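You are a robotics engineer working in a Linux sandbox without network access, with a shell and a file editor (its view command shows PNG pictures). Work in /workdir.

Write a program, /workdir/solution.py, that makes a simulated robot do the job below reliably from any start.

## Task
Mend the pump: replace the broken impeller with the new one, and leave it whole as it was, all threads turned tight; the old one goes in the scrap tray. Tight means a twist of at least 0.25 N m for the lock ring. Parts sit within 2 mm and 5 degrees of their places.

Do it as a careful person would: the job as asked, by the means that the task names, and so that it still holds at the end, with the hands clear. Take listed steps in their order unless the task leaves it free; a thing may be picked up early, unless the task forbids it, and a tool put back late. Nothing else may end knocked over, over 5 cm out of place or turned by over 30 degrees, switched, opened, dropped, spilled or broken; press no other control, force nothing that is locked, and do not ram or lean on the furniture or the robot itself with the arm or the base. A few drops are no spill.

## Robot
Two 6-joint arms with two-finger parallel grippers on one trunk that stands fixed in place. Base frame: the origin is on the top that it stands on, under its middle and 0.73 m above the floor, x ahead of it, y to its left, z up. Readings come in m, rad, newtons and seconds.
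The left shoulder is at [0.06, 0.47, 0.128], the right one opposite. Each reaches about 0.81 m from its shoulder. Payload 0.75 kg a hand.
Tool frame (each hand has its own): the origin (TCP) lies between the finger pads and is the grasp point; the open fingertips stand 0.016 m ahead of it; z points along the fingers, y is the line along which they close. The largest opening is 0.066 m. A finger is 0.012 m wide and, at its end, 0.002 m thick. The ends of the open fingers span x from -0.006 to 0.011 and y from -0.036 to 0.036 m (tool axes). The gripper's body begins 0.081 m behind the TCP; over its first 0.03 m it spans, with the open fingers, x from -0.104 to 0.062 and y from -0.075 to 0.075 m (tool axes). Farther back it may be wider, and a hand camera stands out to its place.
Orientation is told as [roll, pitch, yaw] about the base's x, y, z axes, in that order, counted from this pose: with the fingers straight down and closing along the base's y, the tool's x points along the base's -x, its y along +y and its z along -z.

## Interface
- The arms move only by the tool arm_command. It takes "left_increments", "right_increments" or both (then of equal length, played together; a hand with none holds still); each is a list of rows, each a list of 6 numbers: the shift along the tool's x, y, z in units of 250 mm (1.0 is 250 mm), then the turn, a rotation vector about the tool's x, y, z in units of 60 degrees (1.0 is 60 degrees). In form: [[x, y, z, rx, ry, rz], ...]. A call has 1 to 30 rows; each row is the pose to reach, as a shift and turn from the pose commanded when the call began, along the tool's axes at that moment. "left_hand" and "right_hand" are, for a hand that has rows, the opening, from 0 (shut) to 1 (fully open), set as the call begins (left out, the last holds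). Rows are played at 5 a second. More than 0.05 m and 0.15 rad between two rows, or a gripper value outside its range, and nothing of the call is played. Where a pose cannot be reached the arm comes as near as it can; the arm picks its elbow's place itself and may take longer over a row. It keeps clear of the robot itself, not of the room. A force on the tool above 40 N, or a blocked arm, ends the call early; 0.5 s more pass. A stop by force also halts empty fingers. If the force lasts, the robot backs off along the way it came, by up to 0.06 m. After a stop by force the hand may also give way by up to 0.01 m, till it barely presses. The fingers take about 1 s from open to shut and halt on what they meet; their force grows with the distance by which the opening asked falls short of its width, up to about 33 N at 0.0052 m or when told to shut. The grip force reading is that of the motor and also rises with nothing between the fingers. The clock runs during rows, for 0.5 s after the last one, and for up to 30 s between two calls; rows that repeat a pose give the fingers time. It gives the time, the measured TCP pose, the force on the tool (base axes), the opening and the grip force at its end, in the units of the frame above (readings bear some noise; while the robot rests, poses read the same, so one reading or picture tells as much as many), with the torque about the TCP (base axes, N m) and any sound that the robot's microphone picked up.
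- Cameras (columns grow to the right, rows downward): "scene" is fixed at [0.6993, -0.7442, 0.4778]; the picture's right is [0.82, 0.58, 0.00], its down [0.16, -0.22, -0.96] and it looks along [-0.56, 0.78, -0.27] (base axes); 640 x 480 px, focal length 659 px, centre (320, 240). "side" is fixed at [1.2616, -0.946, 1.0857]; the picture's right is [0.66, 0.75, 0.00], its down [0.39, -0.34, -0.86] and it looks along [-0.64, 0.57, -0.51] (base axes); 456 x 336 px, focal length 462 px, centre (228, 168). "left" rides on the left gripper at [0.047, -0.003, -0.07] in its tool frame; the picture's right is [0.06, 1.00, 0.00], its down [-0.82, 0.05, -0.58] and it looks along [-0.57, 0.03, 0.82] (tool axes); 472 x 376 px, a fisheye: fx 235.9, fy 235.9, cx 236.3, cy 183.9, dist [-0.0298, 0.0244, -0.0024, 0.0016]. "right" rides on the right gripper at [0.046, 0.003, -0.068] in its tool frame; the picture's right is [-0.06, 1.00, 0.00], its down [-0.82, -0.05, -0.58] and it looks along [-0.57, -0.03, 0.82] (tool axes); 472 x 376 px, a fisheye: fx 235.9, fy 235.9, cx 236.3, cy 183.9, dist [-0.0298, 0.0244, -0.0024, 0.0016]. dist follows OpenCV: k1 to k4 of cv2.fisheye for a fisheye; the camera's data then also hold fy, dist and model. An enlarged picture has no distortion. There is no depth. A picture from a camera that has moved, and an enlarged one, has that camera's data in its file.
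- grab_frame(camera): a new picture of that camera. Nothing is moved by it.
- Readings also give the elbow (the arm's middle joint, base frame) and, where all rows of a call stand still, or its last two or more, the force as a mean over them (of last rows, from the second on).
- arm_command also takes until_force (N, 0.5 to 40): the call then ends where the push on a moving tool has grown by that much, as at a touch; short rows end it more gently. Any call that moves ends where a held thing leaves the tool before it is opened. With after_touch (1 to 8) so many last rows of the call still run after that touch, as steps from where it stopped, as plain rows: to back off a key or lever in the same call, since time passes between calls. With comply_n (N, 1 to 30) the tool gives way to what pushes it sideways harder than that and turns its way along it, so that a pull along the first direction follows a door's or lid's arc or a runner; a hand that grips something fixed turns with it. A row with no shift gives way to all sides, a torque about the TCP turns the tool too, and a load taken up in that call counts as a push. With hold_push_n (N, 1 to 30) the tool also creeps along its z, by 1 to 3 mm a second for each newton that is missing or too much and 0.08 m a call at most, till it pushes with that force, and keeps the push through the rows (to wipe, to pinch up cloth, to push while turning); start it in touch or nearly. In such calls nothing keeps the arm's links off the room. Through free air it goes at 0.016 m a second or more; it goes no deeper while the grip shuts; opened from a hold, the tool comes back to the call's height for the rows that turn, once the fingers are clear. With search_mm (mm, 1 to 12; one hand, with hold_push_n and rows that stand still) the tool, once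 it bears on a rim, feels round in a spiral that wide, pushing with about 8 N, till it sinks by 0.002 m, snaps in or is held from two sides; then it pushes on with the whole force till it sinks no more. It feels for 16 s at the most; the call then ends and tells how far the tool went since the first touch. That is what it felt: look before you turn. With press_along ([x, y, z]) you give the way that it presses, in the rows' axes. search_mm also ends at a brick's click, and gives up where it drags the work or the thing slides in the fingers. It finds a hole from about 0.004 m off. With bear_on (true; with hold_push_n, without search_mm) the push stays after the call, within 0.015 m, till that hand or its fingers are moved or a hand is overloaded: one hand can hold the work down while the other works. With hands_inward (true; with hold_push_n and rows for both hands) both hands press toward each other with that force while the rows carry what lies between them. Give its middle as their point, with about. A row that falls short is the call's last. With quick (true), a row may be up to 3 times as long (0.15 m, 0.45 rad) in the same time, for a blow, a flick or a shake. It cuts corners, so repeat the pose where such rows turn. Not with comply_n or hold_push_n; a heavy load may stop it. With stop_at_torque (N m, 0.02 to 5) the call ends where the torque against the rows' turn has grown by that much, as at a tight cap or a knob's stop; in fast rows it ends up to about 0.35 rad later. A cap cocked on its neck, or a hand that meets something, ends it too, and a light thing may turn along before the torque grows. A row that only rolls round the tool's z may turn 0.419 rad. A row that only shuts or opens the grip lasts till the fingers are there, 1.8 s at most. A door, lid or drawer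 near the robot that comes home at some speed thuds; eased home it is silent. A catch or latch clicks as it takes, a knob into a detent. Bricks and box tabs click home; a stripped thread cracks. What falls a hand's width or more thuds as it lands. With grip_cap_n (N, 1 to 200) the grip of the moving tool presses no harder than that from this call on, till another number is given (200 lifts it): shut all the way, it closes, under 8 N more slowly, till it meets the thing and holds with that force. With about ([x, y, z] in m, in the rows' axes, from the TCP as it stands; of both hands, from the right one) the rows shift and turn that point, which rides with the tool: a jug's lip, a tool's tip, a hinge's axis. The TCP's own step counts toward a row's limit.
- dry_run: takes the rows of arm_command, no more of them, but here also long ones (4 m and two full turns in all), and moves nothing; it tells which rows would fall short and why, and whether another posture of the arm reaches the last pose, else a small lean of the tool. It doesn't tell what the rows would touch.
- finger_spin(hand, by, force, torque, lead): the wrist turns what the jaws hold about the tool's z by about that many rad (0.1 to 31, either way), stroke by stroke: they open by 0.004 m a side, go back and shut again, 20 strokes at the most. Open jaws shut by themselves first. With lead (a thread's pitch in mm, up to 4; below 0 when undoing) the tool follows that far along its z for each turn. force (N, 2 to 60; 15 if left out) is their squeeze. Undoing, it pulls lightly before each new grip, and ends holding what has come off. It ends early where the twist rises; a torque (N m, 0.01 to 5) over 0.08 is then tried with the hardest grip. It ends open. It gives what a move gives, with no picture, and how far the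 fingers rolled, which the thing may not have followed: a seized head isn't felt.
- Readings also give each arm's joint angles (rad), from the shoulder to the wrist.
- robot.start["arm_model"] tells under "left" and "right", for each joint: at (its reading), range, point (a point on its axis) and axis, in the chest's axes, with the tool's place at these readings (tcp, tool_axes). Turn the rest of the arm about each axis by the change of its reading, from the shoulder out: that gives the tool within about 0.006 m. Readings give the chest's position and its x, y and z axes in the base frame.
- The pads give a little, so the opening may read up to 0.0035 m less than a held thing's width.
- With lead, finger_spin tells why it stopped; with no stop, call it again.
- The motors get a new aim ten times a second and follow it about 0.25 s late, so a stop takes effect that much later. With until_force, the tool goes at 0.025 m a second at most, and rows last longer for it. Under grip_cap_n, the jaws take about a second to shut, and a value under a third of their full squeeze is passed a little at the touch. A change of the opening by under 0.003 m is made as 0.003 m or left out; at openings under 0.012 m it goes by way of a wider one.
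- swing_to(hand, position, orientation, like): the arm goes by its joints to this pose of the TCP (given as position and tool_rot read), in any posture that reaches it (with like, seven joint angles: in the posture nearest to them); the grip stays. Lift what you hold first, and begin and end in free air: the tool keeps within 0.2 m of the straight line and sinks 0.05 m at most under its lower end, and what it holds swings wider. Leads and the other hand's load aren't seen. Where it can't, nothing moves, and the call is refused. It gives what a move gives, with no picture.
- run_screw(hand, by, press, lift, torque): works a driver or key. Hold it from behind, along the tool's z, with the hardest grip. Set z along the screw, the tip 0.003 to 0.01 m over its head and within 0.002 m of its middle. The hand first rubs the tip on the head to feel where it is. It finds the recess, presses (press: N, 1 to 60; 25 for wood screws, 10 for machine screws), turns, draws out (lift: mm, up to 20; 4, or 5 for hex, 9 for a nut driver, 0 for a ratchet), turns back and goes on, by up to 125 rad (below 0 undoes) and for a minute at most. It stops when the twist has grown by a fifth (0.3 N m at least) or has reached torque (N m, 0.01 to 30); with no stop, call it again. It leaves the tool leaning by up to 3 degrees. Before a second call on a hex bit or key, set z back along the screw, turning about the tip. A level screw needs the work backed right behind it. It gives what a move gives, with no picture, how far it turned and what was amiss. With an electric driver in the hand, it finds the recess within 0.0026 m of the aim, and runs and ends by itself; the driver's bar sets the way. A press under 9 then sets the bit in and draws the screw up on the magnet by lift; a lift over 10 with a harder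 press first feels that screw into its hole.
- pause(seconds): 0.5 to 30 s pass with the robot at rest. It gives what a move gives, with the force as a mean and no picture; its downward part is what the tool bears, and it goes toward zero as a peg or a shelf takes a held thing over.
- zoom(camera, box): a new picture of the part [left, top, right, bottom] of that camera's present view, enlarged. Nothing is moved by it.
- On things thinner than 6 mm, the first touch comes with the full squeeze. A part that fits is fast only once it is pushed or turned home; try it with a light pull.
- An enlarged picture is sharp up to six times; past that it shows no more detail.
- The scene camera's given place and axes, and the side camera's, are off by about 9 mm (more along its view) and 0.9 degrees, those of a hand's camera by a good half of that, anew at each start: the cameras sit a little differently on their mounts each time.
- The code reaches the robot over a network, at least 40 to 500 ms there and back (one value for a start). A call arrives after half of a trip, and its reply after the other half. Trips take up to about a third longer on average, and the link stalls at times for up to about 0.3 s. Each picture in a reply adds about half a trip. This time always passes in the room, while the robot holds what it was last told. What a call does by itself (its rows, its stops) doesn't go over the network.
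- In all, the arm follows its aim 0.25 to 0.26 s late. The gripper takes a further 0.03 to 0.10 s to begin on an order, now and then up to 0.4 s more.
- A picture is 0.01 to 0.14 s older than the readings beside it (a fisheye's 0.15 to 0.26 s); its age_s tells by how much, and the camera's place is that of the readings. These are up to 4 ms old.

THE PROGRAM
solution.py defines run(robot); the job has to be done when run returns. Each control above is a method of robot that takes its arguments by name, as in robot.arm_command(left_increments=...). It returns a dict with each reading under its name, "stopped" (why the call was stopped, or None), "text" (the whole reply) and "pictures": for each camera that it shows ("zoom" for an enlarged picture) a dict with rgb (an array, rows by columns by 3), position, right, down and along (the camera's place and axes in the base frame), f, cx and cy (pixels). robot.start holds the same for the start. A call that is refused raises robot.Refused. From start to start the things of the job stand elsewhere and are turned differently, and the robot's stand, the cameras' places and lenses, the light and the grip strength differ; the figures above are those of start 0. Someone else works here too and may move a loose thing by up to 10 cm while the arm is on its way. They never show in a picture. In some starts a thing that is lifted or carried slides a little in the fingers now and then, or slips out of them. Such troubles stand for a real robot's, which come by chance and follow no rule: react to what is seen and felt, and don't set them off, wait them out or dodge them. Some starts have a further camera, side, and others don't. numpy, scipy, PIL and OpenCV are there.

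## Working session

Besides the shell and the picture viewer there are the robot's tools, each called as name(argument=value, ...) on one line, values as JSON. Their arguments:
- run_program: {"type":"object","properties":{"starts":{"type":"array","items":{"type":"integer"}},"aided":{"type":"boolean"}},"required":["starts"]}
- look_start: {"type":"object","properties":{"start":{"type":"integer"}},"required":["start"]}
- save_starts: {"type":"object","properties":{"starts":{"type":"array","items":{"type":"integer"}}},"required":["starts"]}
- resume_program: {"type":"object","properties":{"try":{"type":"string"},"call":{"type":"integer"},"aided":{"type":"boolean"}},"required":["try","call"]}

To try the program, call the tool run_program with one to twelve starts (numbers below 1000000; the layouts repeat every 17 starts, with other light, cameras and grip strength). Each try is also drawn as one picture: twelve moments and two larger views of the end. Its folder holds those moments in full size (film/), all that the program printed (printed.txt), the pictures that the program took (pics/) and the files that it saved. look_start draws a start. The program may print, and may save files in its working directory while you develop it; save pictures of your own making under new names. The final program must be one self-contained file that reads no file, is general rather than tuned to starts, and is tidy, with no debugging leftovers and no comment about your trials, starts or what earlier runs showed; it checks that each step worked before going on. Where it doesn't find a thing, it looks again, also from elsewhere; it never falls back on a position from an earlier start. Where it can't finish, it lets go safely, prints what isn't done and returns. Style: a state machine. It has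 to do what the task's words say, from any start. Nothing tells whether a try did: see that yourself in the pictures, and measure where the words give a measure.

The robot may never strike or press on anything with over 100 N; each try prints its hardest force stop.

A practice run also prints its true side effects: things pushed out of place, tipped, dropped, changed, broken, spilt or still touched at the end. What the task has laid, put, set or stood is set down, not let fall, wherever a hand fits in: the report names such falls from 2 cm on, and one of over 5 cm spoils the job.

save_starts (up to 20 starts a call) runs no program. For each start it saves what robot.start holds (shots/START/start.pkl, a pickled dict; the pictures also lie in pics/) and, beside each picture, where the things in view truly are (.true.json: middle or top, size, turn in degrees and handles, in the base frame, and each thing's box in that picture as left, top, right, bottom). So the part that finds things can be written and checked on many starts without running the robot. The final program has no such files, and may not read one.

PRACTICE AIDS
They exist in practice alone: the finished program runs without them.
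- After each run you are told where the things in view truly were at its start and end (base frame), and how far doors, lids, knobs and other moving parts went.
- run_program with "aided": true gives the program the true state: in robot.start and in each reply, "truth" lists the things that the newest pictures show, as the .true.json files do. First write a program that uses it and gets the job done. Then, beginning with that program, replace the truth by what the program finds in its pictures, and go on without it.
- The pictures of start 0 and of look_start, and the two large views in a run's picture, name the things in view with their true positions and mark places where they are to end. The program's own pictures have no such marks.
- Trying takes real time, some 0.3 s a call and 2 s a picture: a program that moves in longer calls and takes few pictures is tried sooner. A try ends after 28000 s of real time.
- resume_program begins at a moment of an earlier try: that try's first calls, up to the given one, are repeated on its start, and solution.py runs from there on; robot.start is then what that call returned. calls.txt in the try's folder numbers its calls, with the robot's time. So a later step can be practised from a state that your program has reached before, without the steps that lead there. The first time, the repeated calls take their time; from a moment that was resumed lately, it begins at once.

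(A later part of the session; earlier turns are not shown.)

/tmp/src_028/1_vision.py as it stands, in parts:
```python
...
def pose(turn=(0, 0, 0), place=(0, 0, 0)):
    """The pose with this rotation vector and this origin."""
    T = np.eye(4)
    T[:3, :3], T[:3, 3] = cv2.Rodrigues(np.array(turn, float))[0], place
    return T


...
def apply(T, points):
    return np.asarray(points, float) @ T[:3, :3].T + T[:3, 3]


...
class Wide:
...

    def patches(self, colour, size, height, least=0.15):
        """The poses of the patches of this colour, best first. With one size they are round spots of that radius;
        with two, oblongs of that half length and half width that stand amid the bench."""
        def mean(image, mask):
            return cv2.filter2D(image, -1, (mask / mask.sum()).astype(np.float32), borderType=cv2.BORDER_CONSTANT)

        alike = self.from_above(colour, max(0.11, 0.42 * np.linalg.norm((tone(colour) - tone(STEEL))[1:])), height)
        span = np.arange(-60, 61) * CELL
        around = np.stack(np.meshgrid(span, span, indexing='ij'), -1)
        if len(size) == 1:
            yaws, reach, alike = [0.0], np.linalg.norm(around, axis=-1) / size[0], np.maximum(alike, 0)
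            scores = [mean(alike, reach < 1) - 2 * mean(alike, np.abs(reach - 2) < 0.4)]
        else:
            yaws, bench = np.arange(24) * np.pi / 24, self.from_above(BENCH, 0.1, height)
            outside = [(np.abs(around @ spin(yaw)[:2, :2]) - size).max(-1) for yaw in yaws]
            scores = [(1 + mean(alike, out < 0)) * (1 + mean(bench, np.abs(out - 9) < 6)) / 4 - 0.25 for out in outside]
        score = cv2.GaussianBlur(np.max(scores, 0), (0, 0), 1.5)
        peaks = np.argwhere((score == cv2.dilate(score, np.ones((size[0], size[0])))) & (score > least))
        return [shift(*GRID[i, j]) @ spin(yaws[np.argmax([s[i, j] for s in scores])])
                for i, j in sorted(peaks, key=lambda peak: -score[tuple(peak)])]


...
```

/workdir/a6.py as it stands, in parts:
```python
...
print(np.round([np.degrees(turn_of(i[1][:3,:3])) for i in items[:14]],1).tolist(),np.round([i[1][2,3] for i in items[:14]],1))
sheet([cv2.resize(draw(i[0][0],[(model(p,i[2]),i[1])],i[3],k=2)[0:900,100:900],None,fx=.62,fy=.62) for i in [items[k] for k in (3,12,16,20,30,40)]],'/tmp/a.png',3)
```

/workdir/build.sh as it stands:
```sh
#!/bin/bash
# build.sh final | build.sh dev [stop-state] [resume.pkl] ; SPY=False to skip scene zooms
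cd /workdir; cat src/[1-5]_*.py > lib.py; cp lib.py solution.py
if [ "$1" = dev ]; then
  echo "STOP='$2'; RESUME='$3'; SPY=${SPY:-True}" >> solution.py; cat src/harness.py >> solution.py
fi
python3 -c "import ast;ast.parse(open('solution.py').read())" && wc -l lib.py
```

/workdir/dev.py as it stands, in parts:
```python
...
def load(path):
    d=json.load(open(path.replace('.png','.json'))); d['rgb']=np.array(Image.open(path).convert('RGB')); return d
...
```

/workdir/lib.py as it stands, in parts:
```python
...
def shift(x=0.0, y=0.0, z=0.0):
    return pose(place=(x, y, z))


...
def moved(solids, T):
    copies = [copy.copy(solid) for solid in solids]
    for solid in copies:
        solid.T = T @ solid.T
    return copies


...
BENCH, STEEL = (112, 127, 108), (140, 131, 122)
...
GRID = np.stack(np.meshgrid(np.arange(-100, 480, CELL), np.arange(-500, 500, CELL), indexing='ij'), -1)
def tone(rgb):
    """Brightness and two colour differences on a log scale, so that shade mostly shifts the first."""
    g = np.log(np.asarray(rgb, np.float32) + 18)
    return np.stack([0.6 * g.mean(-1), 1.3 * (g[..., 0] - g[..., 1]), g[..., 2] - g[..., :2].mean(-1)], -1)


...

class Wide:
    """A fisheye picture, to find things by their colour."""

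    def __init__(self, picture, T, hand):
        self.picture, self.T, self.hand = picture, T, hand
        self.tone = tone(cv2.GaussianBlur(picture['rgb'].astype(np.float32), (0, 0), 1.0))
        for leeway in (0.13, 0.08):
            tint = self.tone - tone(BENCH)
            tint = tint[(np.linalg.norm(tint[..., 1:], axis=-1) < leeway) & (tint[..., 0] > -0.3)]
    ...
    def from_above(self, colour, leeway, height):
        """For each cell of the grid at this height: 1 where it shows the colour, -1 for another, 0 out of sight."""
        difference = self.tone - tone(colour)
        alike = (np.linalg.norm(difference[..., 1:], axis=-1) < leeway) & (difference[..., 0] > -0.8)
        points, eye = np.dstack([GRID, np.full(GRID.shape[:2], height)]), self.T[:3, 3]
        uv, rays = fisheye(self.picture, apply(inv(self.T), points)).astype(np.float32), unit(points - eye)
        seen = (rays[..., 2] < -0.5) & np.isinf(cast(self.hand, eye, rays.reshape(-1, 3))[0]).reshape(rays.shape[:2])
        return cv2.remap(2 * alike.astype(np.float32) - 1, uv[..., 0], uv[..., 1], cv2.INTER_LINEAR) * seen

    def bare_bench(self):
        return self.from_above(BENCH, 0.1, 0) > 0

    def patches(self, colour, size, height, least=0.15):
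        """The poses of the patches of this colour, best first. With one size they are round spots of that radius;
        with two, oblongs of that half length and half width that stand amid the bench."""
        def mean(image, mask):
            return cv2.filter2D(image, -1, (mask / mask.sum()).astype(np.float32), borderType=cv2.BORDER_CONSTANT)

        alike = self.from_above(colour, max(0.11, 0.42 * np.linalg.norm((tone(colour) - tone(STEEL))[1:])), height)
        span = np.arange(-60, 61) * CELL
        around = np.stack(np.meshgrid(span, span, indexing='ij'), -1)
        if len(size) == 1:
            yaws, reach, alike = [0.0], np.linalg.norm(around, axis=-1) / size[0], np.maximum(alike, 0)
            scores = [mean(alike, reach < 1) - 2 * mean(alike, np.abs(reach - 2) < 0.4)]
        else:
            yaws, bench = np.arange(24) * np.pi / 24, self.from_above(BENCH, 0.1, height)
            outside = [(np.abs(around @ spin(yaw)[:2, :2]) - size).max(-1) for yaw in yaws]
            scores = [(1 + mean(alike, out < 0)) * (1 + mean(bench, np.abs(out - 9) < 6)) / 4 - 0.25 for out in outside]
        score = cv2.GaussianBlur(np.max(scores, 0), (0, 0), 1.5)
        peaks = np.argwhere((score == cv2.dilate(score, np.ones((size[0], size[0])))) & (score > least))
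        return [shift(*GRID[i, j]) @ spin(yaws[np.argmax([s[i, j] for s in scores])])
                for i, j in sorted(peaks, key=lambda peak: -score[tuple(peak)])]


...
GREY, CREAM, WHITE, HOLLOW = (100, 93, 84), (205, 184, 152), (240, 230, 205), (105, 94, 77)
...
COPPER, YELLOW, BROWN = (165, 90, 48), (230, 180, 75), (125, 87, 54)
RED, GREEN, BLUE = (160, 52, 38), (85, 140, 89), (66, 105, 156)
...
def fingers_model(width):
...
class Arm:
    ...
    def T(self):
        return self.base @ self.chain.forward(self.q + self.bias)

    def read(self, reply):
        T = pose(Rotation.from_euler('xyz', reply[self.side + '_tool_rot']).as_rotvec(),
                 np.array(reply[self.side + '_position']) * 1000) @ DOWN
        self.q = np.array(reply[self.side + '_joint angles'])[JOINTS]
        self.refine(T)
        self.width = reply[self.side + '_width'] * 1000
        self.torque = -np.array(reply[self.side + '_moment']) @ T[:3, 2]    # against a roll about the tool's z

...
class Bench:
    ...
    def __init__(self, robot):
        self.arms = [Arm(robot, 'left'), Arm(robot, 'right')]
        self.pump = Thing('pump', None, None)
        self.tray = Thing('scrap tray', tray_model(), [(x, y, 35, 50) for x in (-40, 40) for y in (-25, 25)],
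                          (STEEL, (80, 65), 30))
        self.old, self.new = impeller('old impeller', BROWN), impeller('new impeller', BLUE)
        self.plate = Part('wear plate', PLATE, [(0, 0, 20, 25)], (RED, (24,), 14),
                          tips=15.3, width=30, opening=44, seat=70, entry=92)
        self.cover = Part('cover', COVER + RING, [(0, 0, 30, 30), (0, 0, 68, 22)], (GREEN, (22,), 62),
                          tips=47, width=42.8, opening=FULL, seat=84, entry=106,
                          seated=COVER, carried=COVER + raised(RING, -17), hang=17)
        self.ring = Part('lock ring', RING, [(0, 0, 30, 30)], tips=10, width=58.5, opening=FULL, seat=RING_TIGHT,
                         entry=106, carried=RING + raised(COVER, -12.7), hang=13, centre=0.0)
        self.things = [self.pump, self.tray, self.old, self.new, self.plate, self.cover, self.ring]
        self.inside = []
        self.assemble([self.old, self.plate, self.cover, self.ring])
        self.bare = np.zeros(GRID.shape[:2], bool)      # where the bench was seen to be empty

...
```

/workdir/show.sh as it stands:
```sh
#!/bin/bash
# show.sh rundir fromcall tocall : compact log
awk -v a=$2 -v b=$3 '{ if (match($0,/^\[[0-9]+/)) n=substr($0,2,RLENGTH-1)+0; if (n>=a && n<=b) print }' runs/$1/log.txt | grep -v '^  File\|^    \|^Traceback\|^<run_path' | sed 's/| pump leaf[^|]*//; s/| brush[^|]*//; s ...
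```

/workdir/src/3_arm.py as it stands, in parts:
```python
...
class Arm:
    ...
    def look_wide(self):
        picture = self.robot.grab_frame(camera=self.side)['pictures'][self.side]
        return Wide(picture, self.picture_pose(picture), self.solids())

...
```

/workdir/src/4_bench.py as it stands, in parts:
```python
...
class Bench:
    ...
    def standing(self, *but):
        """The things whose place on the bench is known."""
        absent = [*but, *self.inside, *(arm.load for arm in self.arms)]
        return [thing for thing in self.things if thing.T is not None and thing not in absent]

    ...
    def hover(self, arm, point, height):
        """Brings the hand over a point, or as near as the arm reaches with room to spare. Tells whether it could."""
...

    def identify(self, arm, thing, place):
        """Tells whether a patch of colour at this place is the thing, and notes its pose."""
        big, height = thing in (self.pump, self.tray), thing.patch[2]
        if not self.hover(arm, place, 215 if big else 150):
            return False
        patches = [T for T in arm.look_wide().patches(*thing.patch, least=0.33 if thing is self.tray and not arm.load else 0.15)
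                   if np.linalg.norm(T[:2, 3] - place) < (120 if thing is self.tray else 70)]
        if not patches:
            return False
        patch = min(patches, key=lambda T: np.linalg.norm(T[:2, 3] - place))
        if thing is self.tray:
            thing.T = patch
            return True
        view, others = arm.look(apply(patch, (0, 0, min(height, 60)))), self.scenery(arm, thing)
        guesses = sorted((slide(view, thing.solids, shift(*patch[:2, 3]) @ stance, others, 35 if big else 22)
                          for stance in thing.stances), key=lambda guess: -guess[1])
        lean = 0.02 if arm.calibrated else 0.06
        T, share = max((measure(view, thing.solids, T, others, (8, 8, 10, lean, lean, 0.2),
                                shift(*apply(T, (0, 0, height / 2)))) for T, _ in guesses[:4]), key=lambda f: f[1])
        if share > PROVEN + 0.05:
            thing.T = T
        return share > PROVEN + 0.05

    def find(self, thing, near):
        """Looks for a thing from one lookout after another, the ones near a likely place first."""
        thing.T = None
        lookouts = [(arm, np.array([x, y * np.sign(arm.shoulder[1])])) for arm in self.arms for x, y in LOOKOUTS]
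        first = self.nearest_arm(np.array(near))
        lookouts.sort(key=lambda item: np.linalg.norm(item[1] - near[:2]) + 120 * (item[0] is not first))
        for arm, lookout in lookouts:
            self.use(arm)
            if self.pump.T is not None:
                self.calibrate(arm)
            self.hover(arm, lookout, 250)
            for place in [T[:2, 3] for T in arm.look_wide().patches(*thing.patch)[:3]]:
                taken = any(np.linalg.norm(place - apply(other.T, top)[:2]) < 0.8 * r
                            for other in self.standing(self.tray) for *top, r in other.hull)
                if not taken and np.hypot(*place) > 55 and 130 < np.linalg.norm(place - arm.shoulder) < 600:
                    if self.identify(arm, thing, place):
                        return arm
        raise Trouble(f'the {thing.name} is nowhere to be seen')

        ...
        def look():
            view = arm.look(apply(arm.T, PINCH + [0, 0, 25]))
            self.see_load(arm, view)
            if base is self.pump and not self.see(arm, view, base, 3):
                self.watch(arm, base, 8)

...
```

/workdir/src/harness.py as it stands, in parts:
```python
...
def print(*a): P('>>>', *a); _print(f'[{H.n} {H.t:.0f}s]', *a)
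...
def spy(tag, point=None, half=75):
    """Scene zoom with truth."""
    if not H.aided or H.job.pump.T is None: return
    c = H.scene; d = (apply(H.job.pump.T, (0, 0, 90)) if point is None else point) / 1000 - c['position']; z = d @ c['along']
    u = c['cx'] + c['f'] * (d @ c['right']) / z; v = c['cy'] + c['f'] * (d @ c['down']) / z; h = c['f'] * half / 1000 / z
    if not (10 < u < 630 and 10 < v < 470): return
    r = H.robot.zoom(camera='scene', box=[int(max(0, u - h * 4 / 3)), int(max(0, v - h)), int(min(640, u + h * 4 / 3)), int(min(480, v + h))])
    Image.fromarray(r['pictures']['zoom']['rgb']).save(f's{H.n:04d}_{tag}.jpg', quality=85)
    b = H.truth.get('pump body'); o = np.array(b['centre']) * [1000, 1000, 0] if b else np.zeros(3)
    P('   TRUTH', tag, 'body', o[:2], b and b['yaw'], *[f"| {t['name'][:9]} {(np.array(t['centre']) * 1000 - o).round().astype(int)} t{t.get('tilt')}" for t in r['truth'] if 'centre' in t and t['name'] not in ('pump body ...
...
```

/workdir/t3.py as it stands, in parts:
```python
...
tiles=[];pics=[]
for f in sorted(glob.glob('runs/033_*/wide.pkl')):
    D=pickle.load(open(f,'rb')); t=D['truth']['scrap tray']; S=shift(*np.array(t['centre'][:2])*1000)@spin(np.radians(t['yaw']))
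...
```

View /tmp/a.jpg

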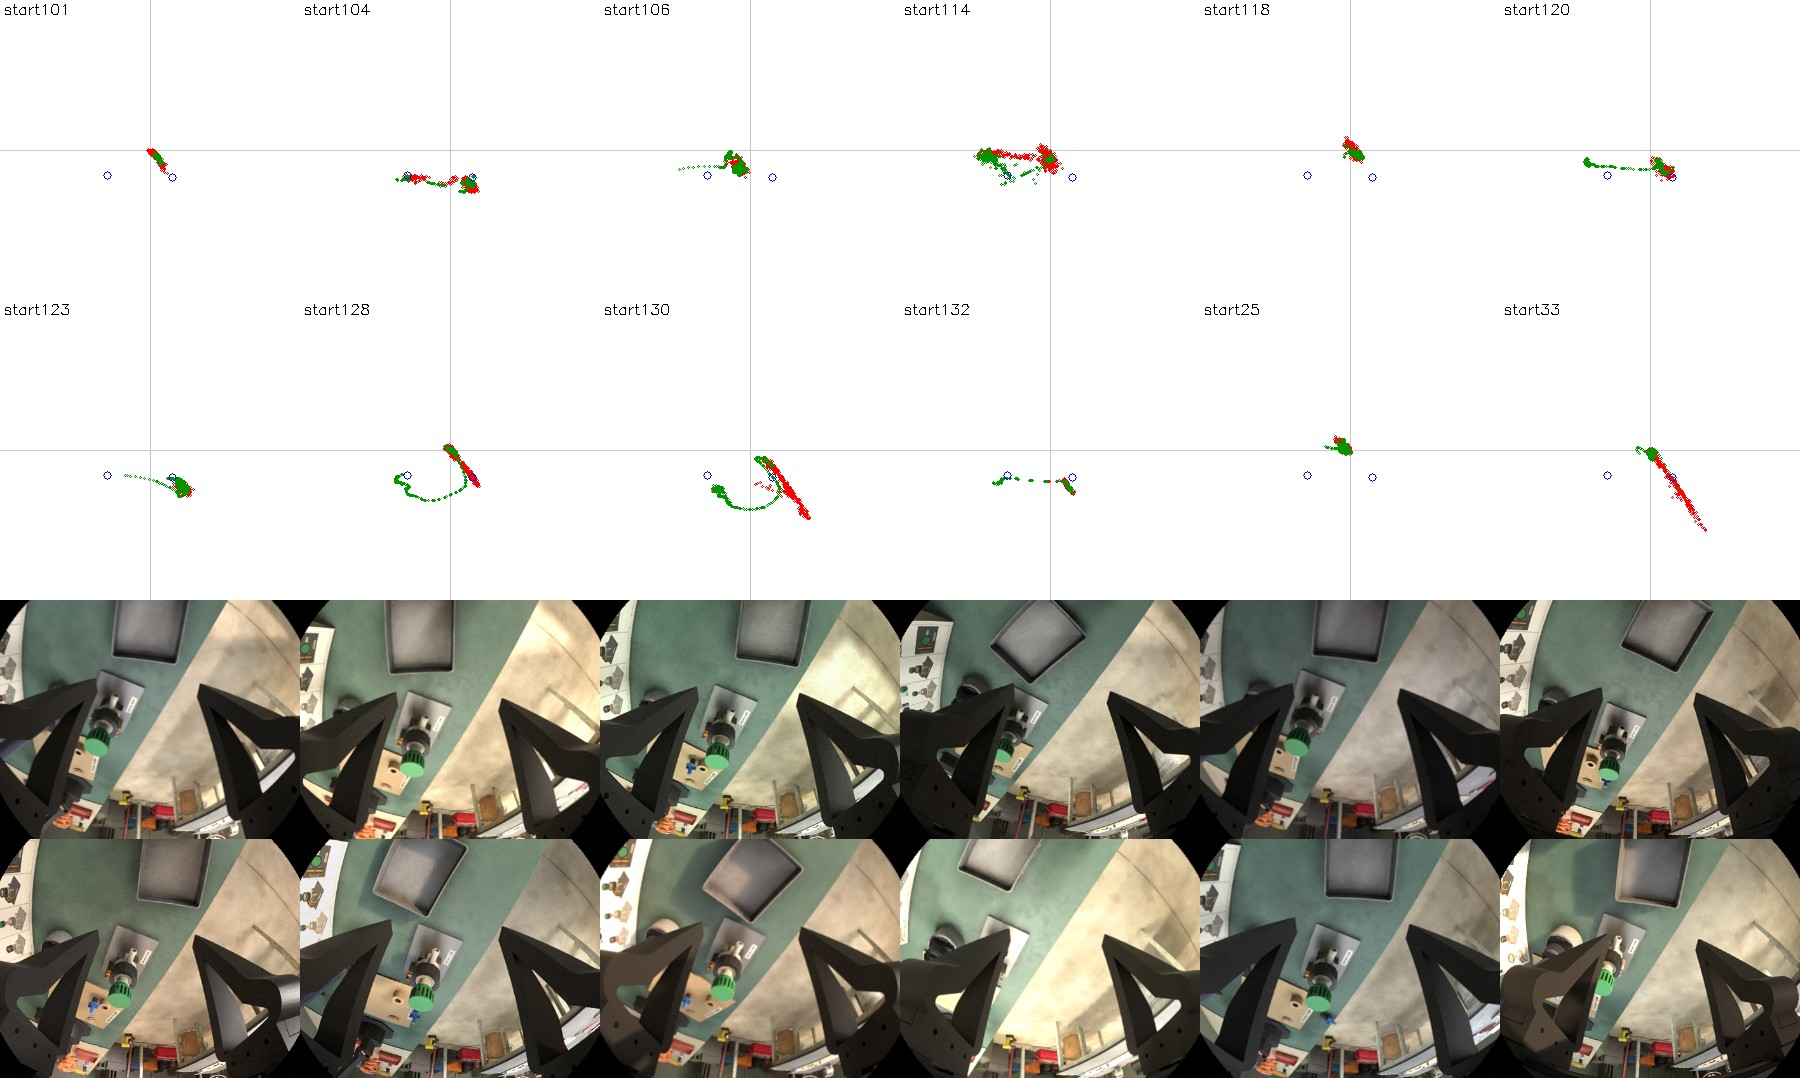

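```bash
cd /workdir && python3 - <<'E'
s=open('src/1_vision.py').read()
old=s[s.index("class Wide:"):s.index("        points, eye = np.dstack([GRID")]
new='''def hue(rgb):
    """Brightness, greenness and warmth. Warmth counts little, since it changes between light and shade."""
    return tone(rgb) @ np.array([[1, 0, 0], [0, 0.84, 0.55], [0, 0.22, -0.34]], np.float32).T


class Wide:
    """A fisheye picture, to find things by their colour."""

    def __init__(self, picture, T, hand):
        self.picture, self.T, self.hand = picture, T, hand
        self.hue = hue(cv2.GaussianBlur(picture['rgb'].astype(np.float32), (0, 0), 1.0))
        for leeway in (0.1, 0.06):      # the bench sets the white balance
            tint = self.hue - hue(BENCH)
            tint = tint[(np.linalg.norm(tint[..., 1:], axis=-1) < leeway) & (tint[..., 0] > -0.4)]
            if len(tint) > 2000:
                self.hue[..., 1:] -= np.median(tint[:, 1:], 0)

    def from_above(self, colour, leeway, height):
        """For each cell of the grid at this height: 1 where it shows the colour, -1 for another, 0 out of sight."""
        difference = self.hue - hue(colour)
        alike = (np.linalg.norm(difference[..., 1:], axis=-1) < leeway) & (difference[..., 0] > -0.8)
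'''
s=s.replace(old,new)
s=s.replace("max(0.11, 0.42 * np.linalg.norm((tone(colour) - tone(STEEL))[1:]))","max(0.09, 0.42 * np.linalg.norm((hue(colour) - hue(STEEL))[1:]))")
s=s.replace("self.from_above(BENCH, 0.1, 0)","self.from_above(BENCH, 0.085, 0)").replace("self.from_above(BENCH, 0.1, height)","self.from_above(BENCH, 0.09, height)")
open('src/1_vision.py','w').write(s)
E
./build.sh final; cat > t4.py <<'E'
import sys,pickle,glob
src=open('lib.py').read().replace("        return [shift(*GRID[i, j]) @ spin","        self.sc=sorted((score[tuple(p)] for p in peaks),reverse=True)\n        return [shift(*GRID[i, j]) @ spin")
exec(src)
from PIL import Image
maps=[]
print({n:hue(c).round(2).tolist() for n,c in dict(BENCH=BENCH,STEEL=STEEL,GREEN=GREEN,BLUE=BLUE,RED=RED,BROWN=BROWN,CREAM=CREAM,COPPER=COPPER).items()})
for f in sorted(glob.glob('runs/033_*/wide.pkl')):
    D=pickle.load(open(f,'rb')); out=[]; bare=0
    for name,patch,ks in (('scrap tray',(STEEL,(80,65),30),(0,1,2)),('pump body',(GREEN,(22,),145),(1,2,4)),('new impeller',(BLUE,(16,),35),(3,4))):
        c=np.array(D['truth'][name]['centre'][:2])*1000; o=[]
        for k in ks:
            l=D['log'][k]; w=Wide(l['pic'],l['T'],moved(fingers_model(66),l['tool'])); Ts=w.patches(*patch,least=0.05)
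            d=[np.linalg.norm(T[:2,3]-c) for T in Ts]
            tp=max([s for s,x in zip(w.sc,d) if x<40],default=0); fp=max([s for s,x in zip(w.sc,d) if x>=40],default=0)
            o.append(f'{tp*100:2.0f}/{fp*100:2.0f}')
            if name=='scrap tray': bare=bare|w.bare_bench()
        out.append(name[:5]+' '+' '.join(o))
    maps.append((bare*255).astype(np.uint8)[:250,150:]); print(f[9:-9].ljust(9),' | '.join(out))
Image.fromarray(np.vstack([np.hstack(maps[i:i+4]) for i in (0,4,8)])).save('/tmp/a.png')
E
python3 t4.py
```

```text
1467 lib.py
{'BENCH': [2.940000057220459, -0.17000000178813934, -0.0], 'STEEL': [3.0, 0.009999999776482582, 0.05000000074505806], 'GREEN': [2.869999885559082, -0.5600000023841858, -0.05999999865889549], 'BLUE': [2.880000114440918, -0.11999999731779099, -0.28999999165534973], 'RED': [2.690000057220459, 0.6399999856948853, 0.5], 'BROWN': [2.7799999713897705, 0.03999999910593033, 0.27000001072883606], 'CREAM': [3.1700000762939453, -0.009999999776482582, 0.10000000149011612], 'COPPER': [2.819999933242798, 0.1599999964237213, 0.4099999964237213]}
start101  scrap 59/22 44/37 10/25 | pump  93/ 0 62/ 0 93/ 0 | new i 86/ 0 23/ 0
start104  scrap 52/26 53/38  0/28 | pump  76/16 97/ 0 88/ 0 | new i 91/ 0 87/ 0
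start106  scrap 63/28 47/40 13/25 | pump  87/ 0 96/ 0 91/ 0 | new i 85/ 0 58/ 0
start114  scrap 56/15 59/21 19/23 | pump  69/11 18/ 0 95/ 0 | new i 82/ 0 38/ 0
start118  scrap 61/24 41/33  9/23 | pump  91/ 0 73/ 0 88/ 0 | new i 88/ 0  0/ 0
start120  scrap 55/24 51/31  0/29 | pump  81/13 95/ 0 94/ 0 | new i 79/ 0 35/ 0
start123  scrap 63/29 49/41 13/24 | pump  86/ 0 96/ 0 91/ 5 | new i 86/ 0 65/ 0
start128  scrap 54/32 51/37 13/24 | pump  85/13 96/ 0 91/ 0 | new i 89/ 0 62/ 0
start130  scrap 53/23 53/35 17/25 | pump  90/13 94/ 0 92/ 9 | new i 81/ 0 60/ 0
start132  scrap 50/13 36/25  0/27 | pump   0/ 0 66/ 0 93/ 0 | new i 84/ 0 24/ 0
start25   scrap 63/32 43/40 10/23 | pump  84/11 96/ 0 81/ 0 | new i 65/ 0 60/ 0
start33   scrap 64/18 50/25 13/21 | pump  68/ 0 74/ 0 92/ 0 | new i 84/ 0  0/ 0
```

View /tmp/a.png

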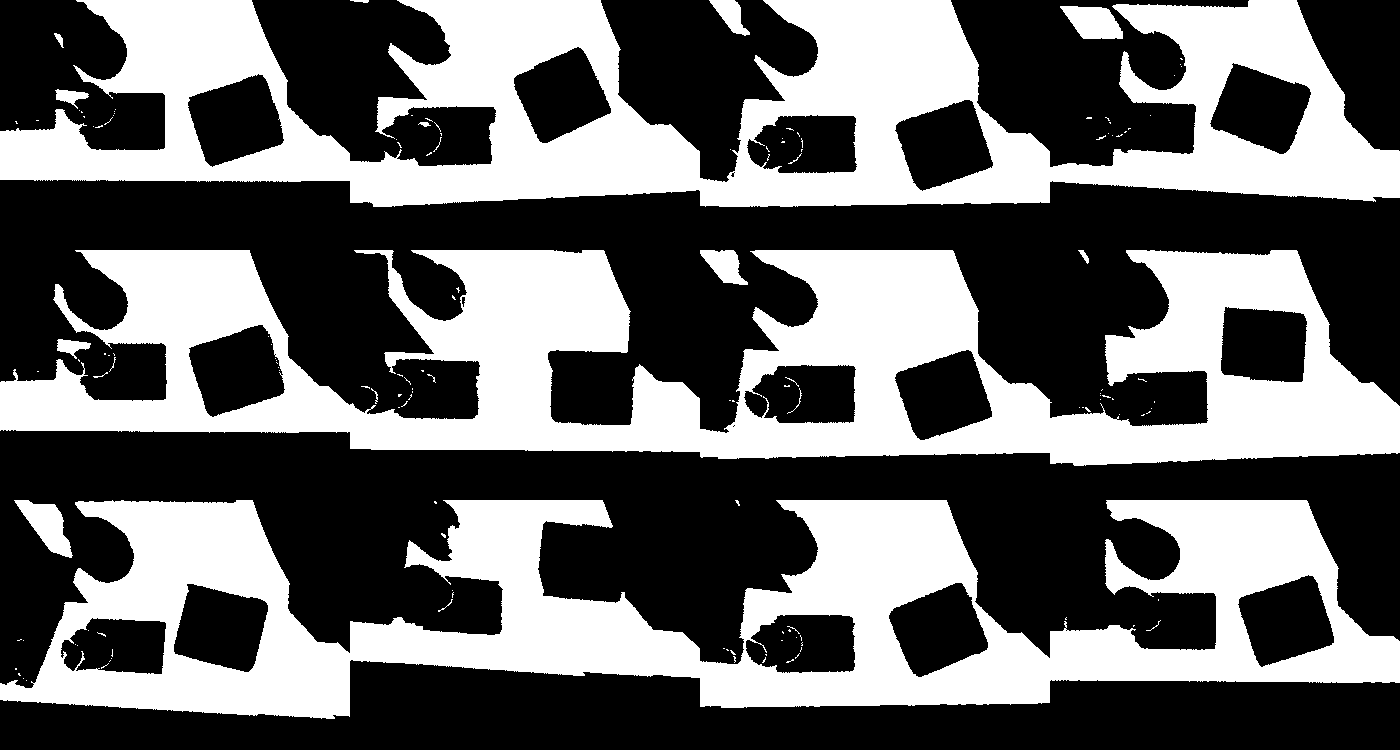

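```bash
cd /workdir && for r in 030_start20 030_start29 030_start18 030_start32; do echo "## $r"; ./show.sh $r 0 999 150 | grep -E "=====|lowered|stirred|inspected|tight|snug|comes off|>>>|STOP|TEXT" | grep -v "===== \(prepare\|survey\)" | cut -c1-110; done
```

```text
## 030_start20
[33 60s] ===== open_top cpu 12
[118 189s] comes off True
[133 221s] lowered lock ring rest 1.0 xy [-2.1 -2.5] f [-0.3, -0.3, 16.1]
[138 227s] ===== remove_plate cpu 22
[159 263s] lowered wear plate rest -0.0 xy [-0.1 -1. ] f [0.7, 1.3, 1.3]
[165 269s] ===== scrap_old cpu 26
[193 318s] lowered old impeller rest -0.3 xy [ 2.2 -0.5] f [0.1, 0.7, 11.3]
[198 322s] ===== fit_new cpu 30
[255 423s] lowered new impeller rest 4.5 xy [1.2 1.2] f [-0.4, -6.8, 0.6]
[256 430s] stirred 2.0 4.5 -> 3.5 xy [ 0.4 -0. ] f [2.3, 9.3, 0.2]
[257 437s] stirred 3.0 3.5 -> 2.2 xy [0.3 0.1] f [2.4, 9.4, 1.0]
[258 439s] lowered new impeller rest -0.3 xy [0.5 0.6] f [1.0, 3.0, 7.9]
[264 446s] inspected new impeller (array([-0.3, -0.1, -0. ]), (1.2))
[264 446s] ===== fit_plate cpu 38
[295 502s] lowered wear plate rest 0.2 xy [ 1. -0.6] f [0.7, -2.1, 13.5]
[304 512s] inspected wear plate (array([ 0.1, -0.5, -0.5]), (0.5))
[304 512s] ===== fit_top cpu 44
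[338 572s] lowered cover rest 0.3 xy [-1.5 -0.9] f [-0.4, -1.1, 8.8]
[344 579s] inspected cover (array([ 0. , -0.4, -0.3]), (0.5))
[344 579s] ===== tighten cpu 50
[346 582s] inspected lock ring (array([ 0.3, 0.3, -0. ]), (1.3))
[429 737s] STOP stopped in row 25 (left hand): the torque grew by the amount asked; the commanded pose is now 
[429 737s] snug tq -0.28 idle 0.08 [123.6 -4.5 92.2] t179.7 y-13
[434 742s] tight 0.54 [123.6 -4.4 92. ] t179.7 y-18
[438 748s] ===== check cpu 55
[440 752s] inspected lock ring (array([ 0.4, 0. , -0.2]), (1.0))
[442 755s] inspected cover (array([ 0. , -0.2, -0.2]), (0.4))
[443 761s] >>> The pump is mended.
[443 761s] >>> end cpu 58
## 030_start29
[33 62s] ===== open_top cpu 12
[110 189s] comes off True
[125 222s] lowered lock ring rest 1.3 xy [-1. -1.5] f [0.3, -0.5, 16.0]
[130 229s] ===== remove_plate cpu 26
[151 270s] lowered wear plate rest 0.1 xy [ 1.7 -1.2] f [1.4, -2.0, 5.6]
[157 276s] ===== scrap_old cpu 29
[185 329s] lowered old impeller rest 1.0 xy [ 0.2 -0.2] f [-0.3, 2.9, 20.1]
[190 334s] ===== fit_new cpu 34
[241 431s] lowered new impeller rest -0.4 xy [0.3 0.4] f [-1.6, -8.2, -1.2]
[247 438s] inspected new impeller (array([-0. , -0.6, -0.5]), (0.8))
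[247 438s] ===== fit_plate cpu 42
[278 500s] lowered wear plate rest 0.2 xy [ 0.6 -0.1] f [1.3, -4.5, 6.1]
[285 509s] inspected wear plate (array([ 0.2, -0.2, -0.5]), (0.7))
[285 509s] ===== fit_top cpu 48
[312 557s] lowered cover rest 0.3 xy [-0.8 -1.5] f [0.8, -6.0, 13.1]
[318 564s] inspected cover (array([ 0.1, -0.4, -0.3]), (0.6))
[318 564s] ===== tighten cpu 52
[320 567s] inspected lock ring (array([0.3, 0.1, 0.1]), (1.0))
[408 735s] STOP stopped in row 28 (left hand): the torque grew by the amount asked; the commanded pose is now 
[408 735s] snug tq -0.28 idle 0.08 [124.1 -5.6 91.3] t179.6 y-23
[413 741s] tight 0.53 [124.3 -5.7 91.1] t179.2 y-29
[417 747s] ===== check cpu 57
[419 750s] inspected lock ring (array([ 0.4, 0.1, -0.4]), (0.9))
[421 754s] inspected cover (array([-0. , -0.3, -0.3]), (0.1))
[422 760s] >>> The pump is mended.
[422 760s] >>> end cpu 60
## 030_start18
[33 64s] ===== open_top cpu 11
[118 204s] comes off True
[133 238s] lowered lock ring rest -0.2 xy [-0.1 -0.2] f [0.0, 0.4, 12.3]
[138 245s] ===== remove_plate cpu 21
[160 283s] lowered wear plate rest 0.1 xy [ 1.5 -0.7] f [0.5, -1.6, 10.8]
[166 290s] ===== scrap_old cpu 24
[188 333s] lowered old impeller rest -1.1 xy [-0.4 0.1] f [0.7, -0.2, 2.0]
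[193 340s] ===== fit_new cpu 29
[243 432s] lowered new impeller rest -0.2 xy [0.4 0.6] f [0.7, 1.3, 2.6]
[249 440s] inspected new impeller (array([-0.1, -0.2, 0.4]), (0.5))
[249 440s] ===== fit_plate cpu 35
[279 494s] lowered wear plate rest 4.3 xy [0.3 0.6] f [0.8, -2.0, 16.0]
[280 501s] stirred 2.0 4.3 -> 2.8 xy [ 0.6 -0. ] f [3.5, 9.6, -0.4]
[282 505s] lowered wear plate rest 1.2 xy [0.2 0.6] f [-0.2, -0.7, 4.0]
[289 515s] inspected wear plate (array([0.1, 0.2, 0. ]), (1.0))
[289 515s] ===== fit_top cpu 39
[321 576s] lowered cover rest 0.1 xy [ 0.9 -0.1] f [3.1, -9.8, 2.6]
[327 584s] inspected cover (array([ 0.2, -0.1, -0.2]), (0.6))
[327 584s] ===== tighten cpu 45
[329 587s] inspected lock ring (array([-0.2, -0.1, 0.5]), (0.8))
[409 746s] STOP stopped in row 25 (left hand): the torque grew by the amount asked; the commanded pose is now 
[409 746s] snug tq -0.33 idle 0.06 [182.6 1.8 92.5] t179.6 y-4
[418 756s] tight 0.56 [183.4 1.6 90.8] t179.0 y-15
[422 763s] ===== check cpu 49
[424 766s] inspected lock ring (array([-0.2, -0.1, 0.1]), (0.8))
[426 769s] inspected cover (array([ 0.1, -0.1, -0.2]), (0.6))
[427 775s] >>> The pump is mended.
[427 775s] >>> end cpu 52
## 030_start32
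[33 70s] ===== open_top cpu 12
[107 210s] comes off True
[122 248s] lowered lock ring rest 0.7 xy [-1.9 -1.8] f [-0.4, -0.1, 17.3]
[127 255s] ===== remove_plate cpu 20
[149 299s] lowered wear plate rest 0.0 xy [ 0.3 -0.6] f [-1.1, 1.5, 13.1]
[155 306s] ===== scrap_old cpu 22
[177 354s] lowered old impeller rest -0.2 xy [ 0.5 -0.3] f [-0.2, -0.2, 2.1]
[182 361s] ===== fit_new cpu 27
[234 475s] lowered new impeller rest -1.1 xy [0.6 0.6] f [-0.4, -4.3, 4.6]
[240 484s] inspected new impeller (array([-0.3, -0.5, -0.2]), (0.7))
[240 484s] ===== fit_plate cpu 34
[266 541s] lowered wear plate rest -0.9 xy [ 0.1 -0.1] f [0.5, -1.6, 5.5]
[273 551s] inspected wear plate (array([0.1, 0.1, 0.2]), (0.2))
[273 551s] ===== fit_top cpu 38
[301 607s] lowered cover rest 0.1 xy [-0.5 0. ] f [-0.2, -1.4, 1.8]
[307 616s] inspected cover (array([ 0. , -0.2, -0.2]), (0.2))
[307 616s] ===== tighten cpu 42
[309 619s] inspected lock ring (array([-0. , 0.1, 0.2]), (0.8))
[385 791s] STOP stopped in row 24 (left hand): the torque grew by the amount asked; the commanded pose is now 
[385 791s] snug tq -0.27 idle 0.07 [128.6 50. 92.1] t179.5 y-7
[391 800s] tight 0.51 [128.8 50.2 91.8] t179.7 y-12
[395 807s] ===== check cpu 46
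[397 811s] inspected lock ring (array([-0. , 0.2, -0.2]), (0.9))
[399 815s] inspected cover (array([ 0.1, -0.2, -0.2]), (0.5))
[400 821s] >>> The pump is mended.
[400 821s] >>> end cpu 49
```

```bash
cd /workdir && python3 - <<'E'
s=open('src/4_bench.py').read()
old=s[s.index("    def identify(self"):s.index("        view, others = arm.look(apply(patch")]
new='''    def spot(self, arm, thing, least=0.15):
        """The patches of a thing's colour in a new wide picture, the best first, but for those on other things."""
        margin = 50 * (thing is self.tray)
        return [T for T in arm.look_wide().patches(*thing.patch, least)
                if all(np.linalg.norm(T[:2, 3] - apply(other.T, top)[:2]) > 0.8 * r + margin
                       for other in self.standing(self.tray, thing) for *top, r in other.hull)]

    def identify(self, arm, thing, place):
        """Tells whether a patch of colour at this place is the thing, and notes its pose."""
        big, height = thing in (self.pump, self.tray), thing.patch[2]
        if not self.hover(arm, place, 215 if big else 150):
            return False
        patch = next((T for T in self.spot(arm, thing, 0.33 if thing is self.tray and not arm.load else 0.15)
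                      if np.linalg.norm(T[:2, 3] - place) < (120 if thing is self.tray else 60)), None)
        if patch is None:
            return False
        if thing is self.tray:
            thing.T = patch
            return True
'''
s=s.replace(old,new)
old=s[s.index("            for place in [T[:2, 3] for T in arm.look_wide()"):s.index("                    if self.identify(arm, thing, place):")]
new='''            for place in [T[:2, 3] for T in self.spot(arm, thing)[:3]]:
                if np.hypot(*place) > 55 and 130 < np.linalg.norm(place - arm.shoulder) < 600:
'''
s=s.replace(old,new)
open('src/4_bench.py','w').write(s)
s=open('src/1_vision.py').read()
s=s.replace("def patches(self, colour, size, height, least=0.15):","def patches(self, colour, size, height, least):")
open('src/1_vision.py','w').write(s)
E
./build.sh dev
```

```text
1471 lib.py
```

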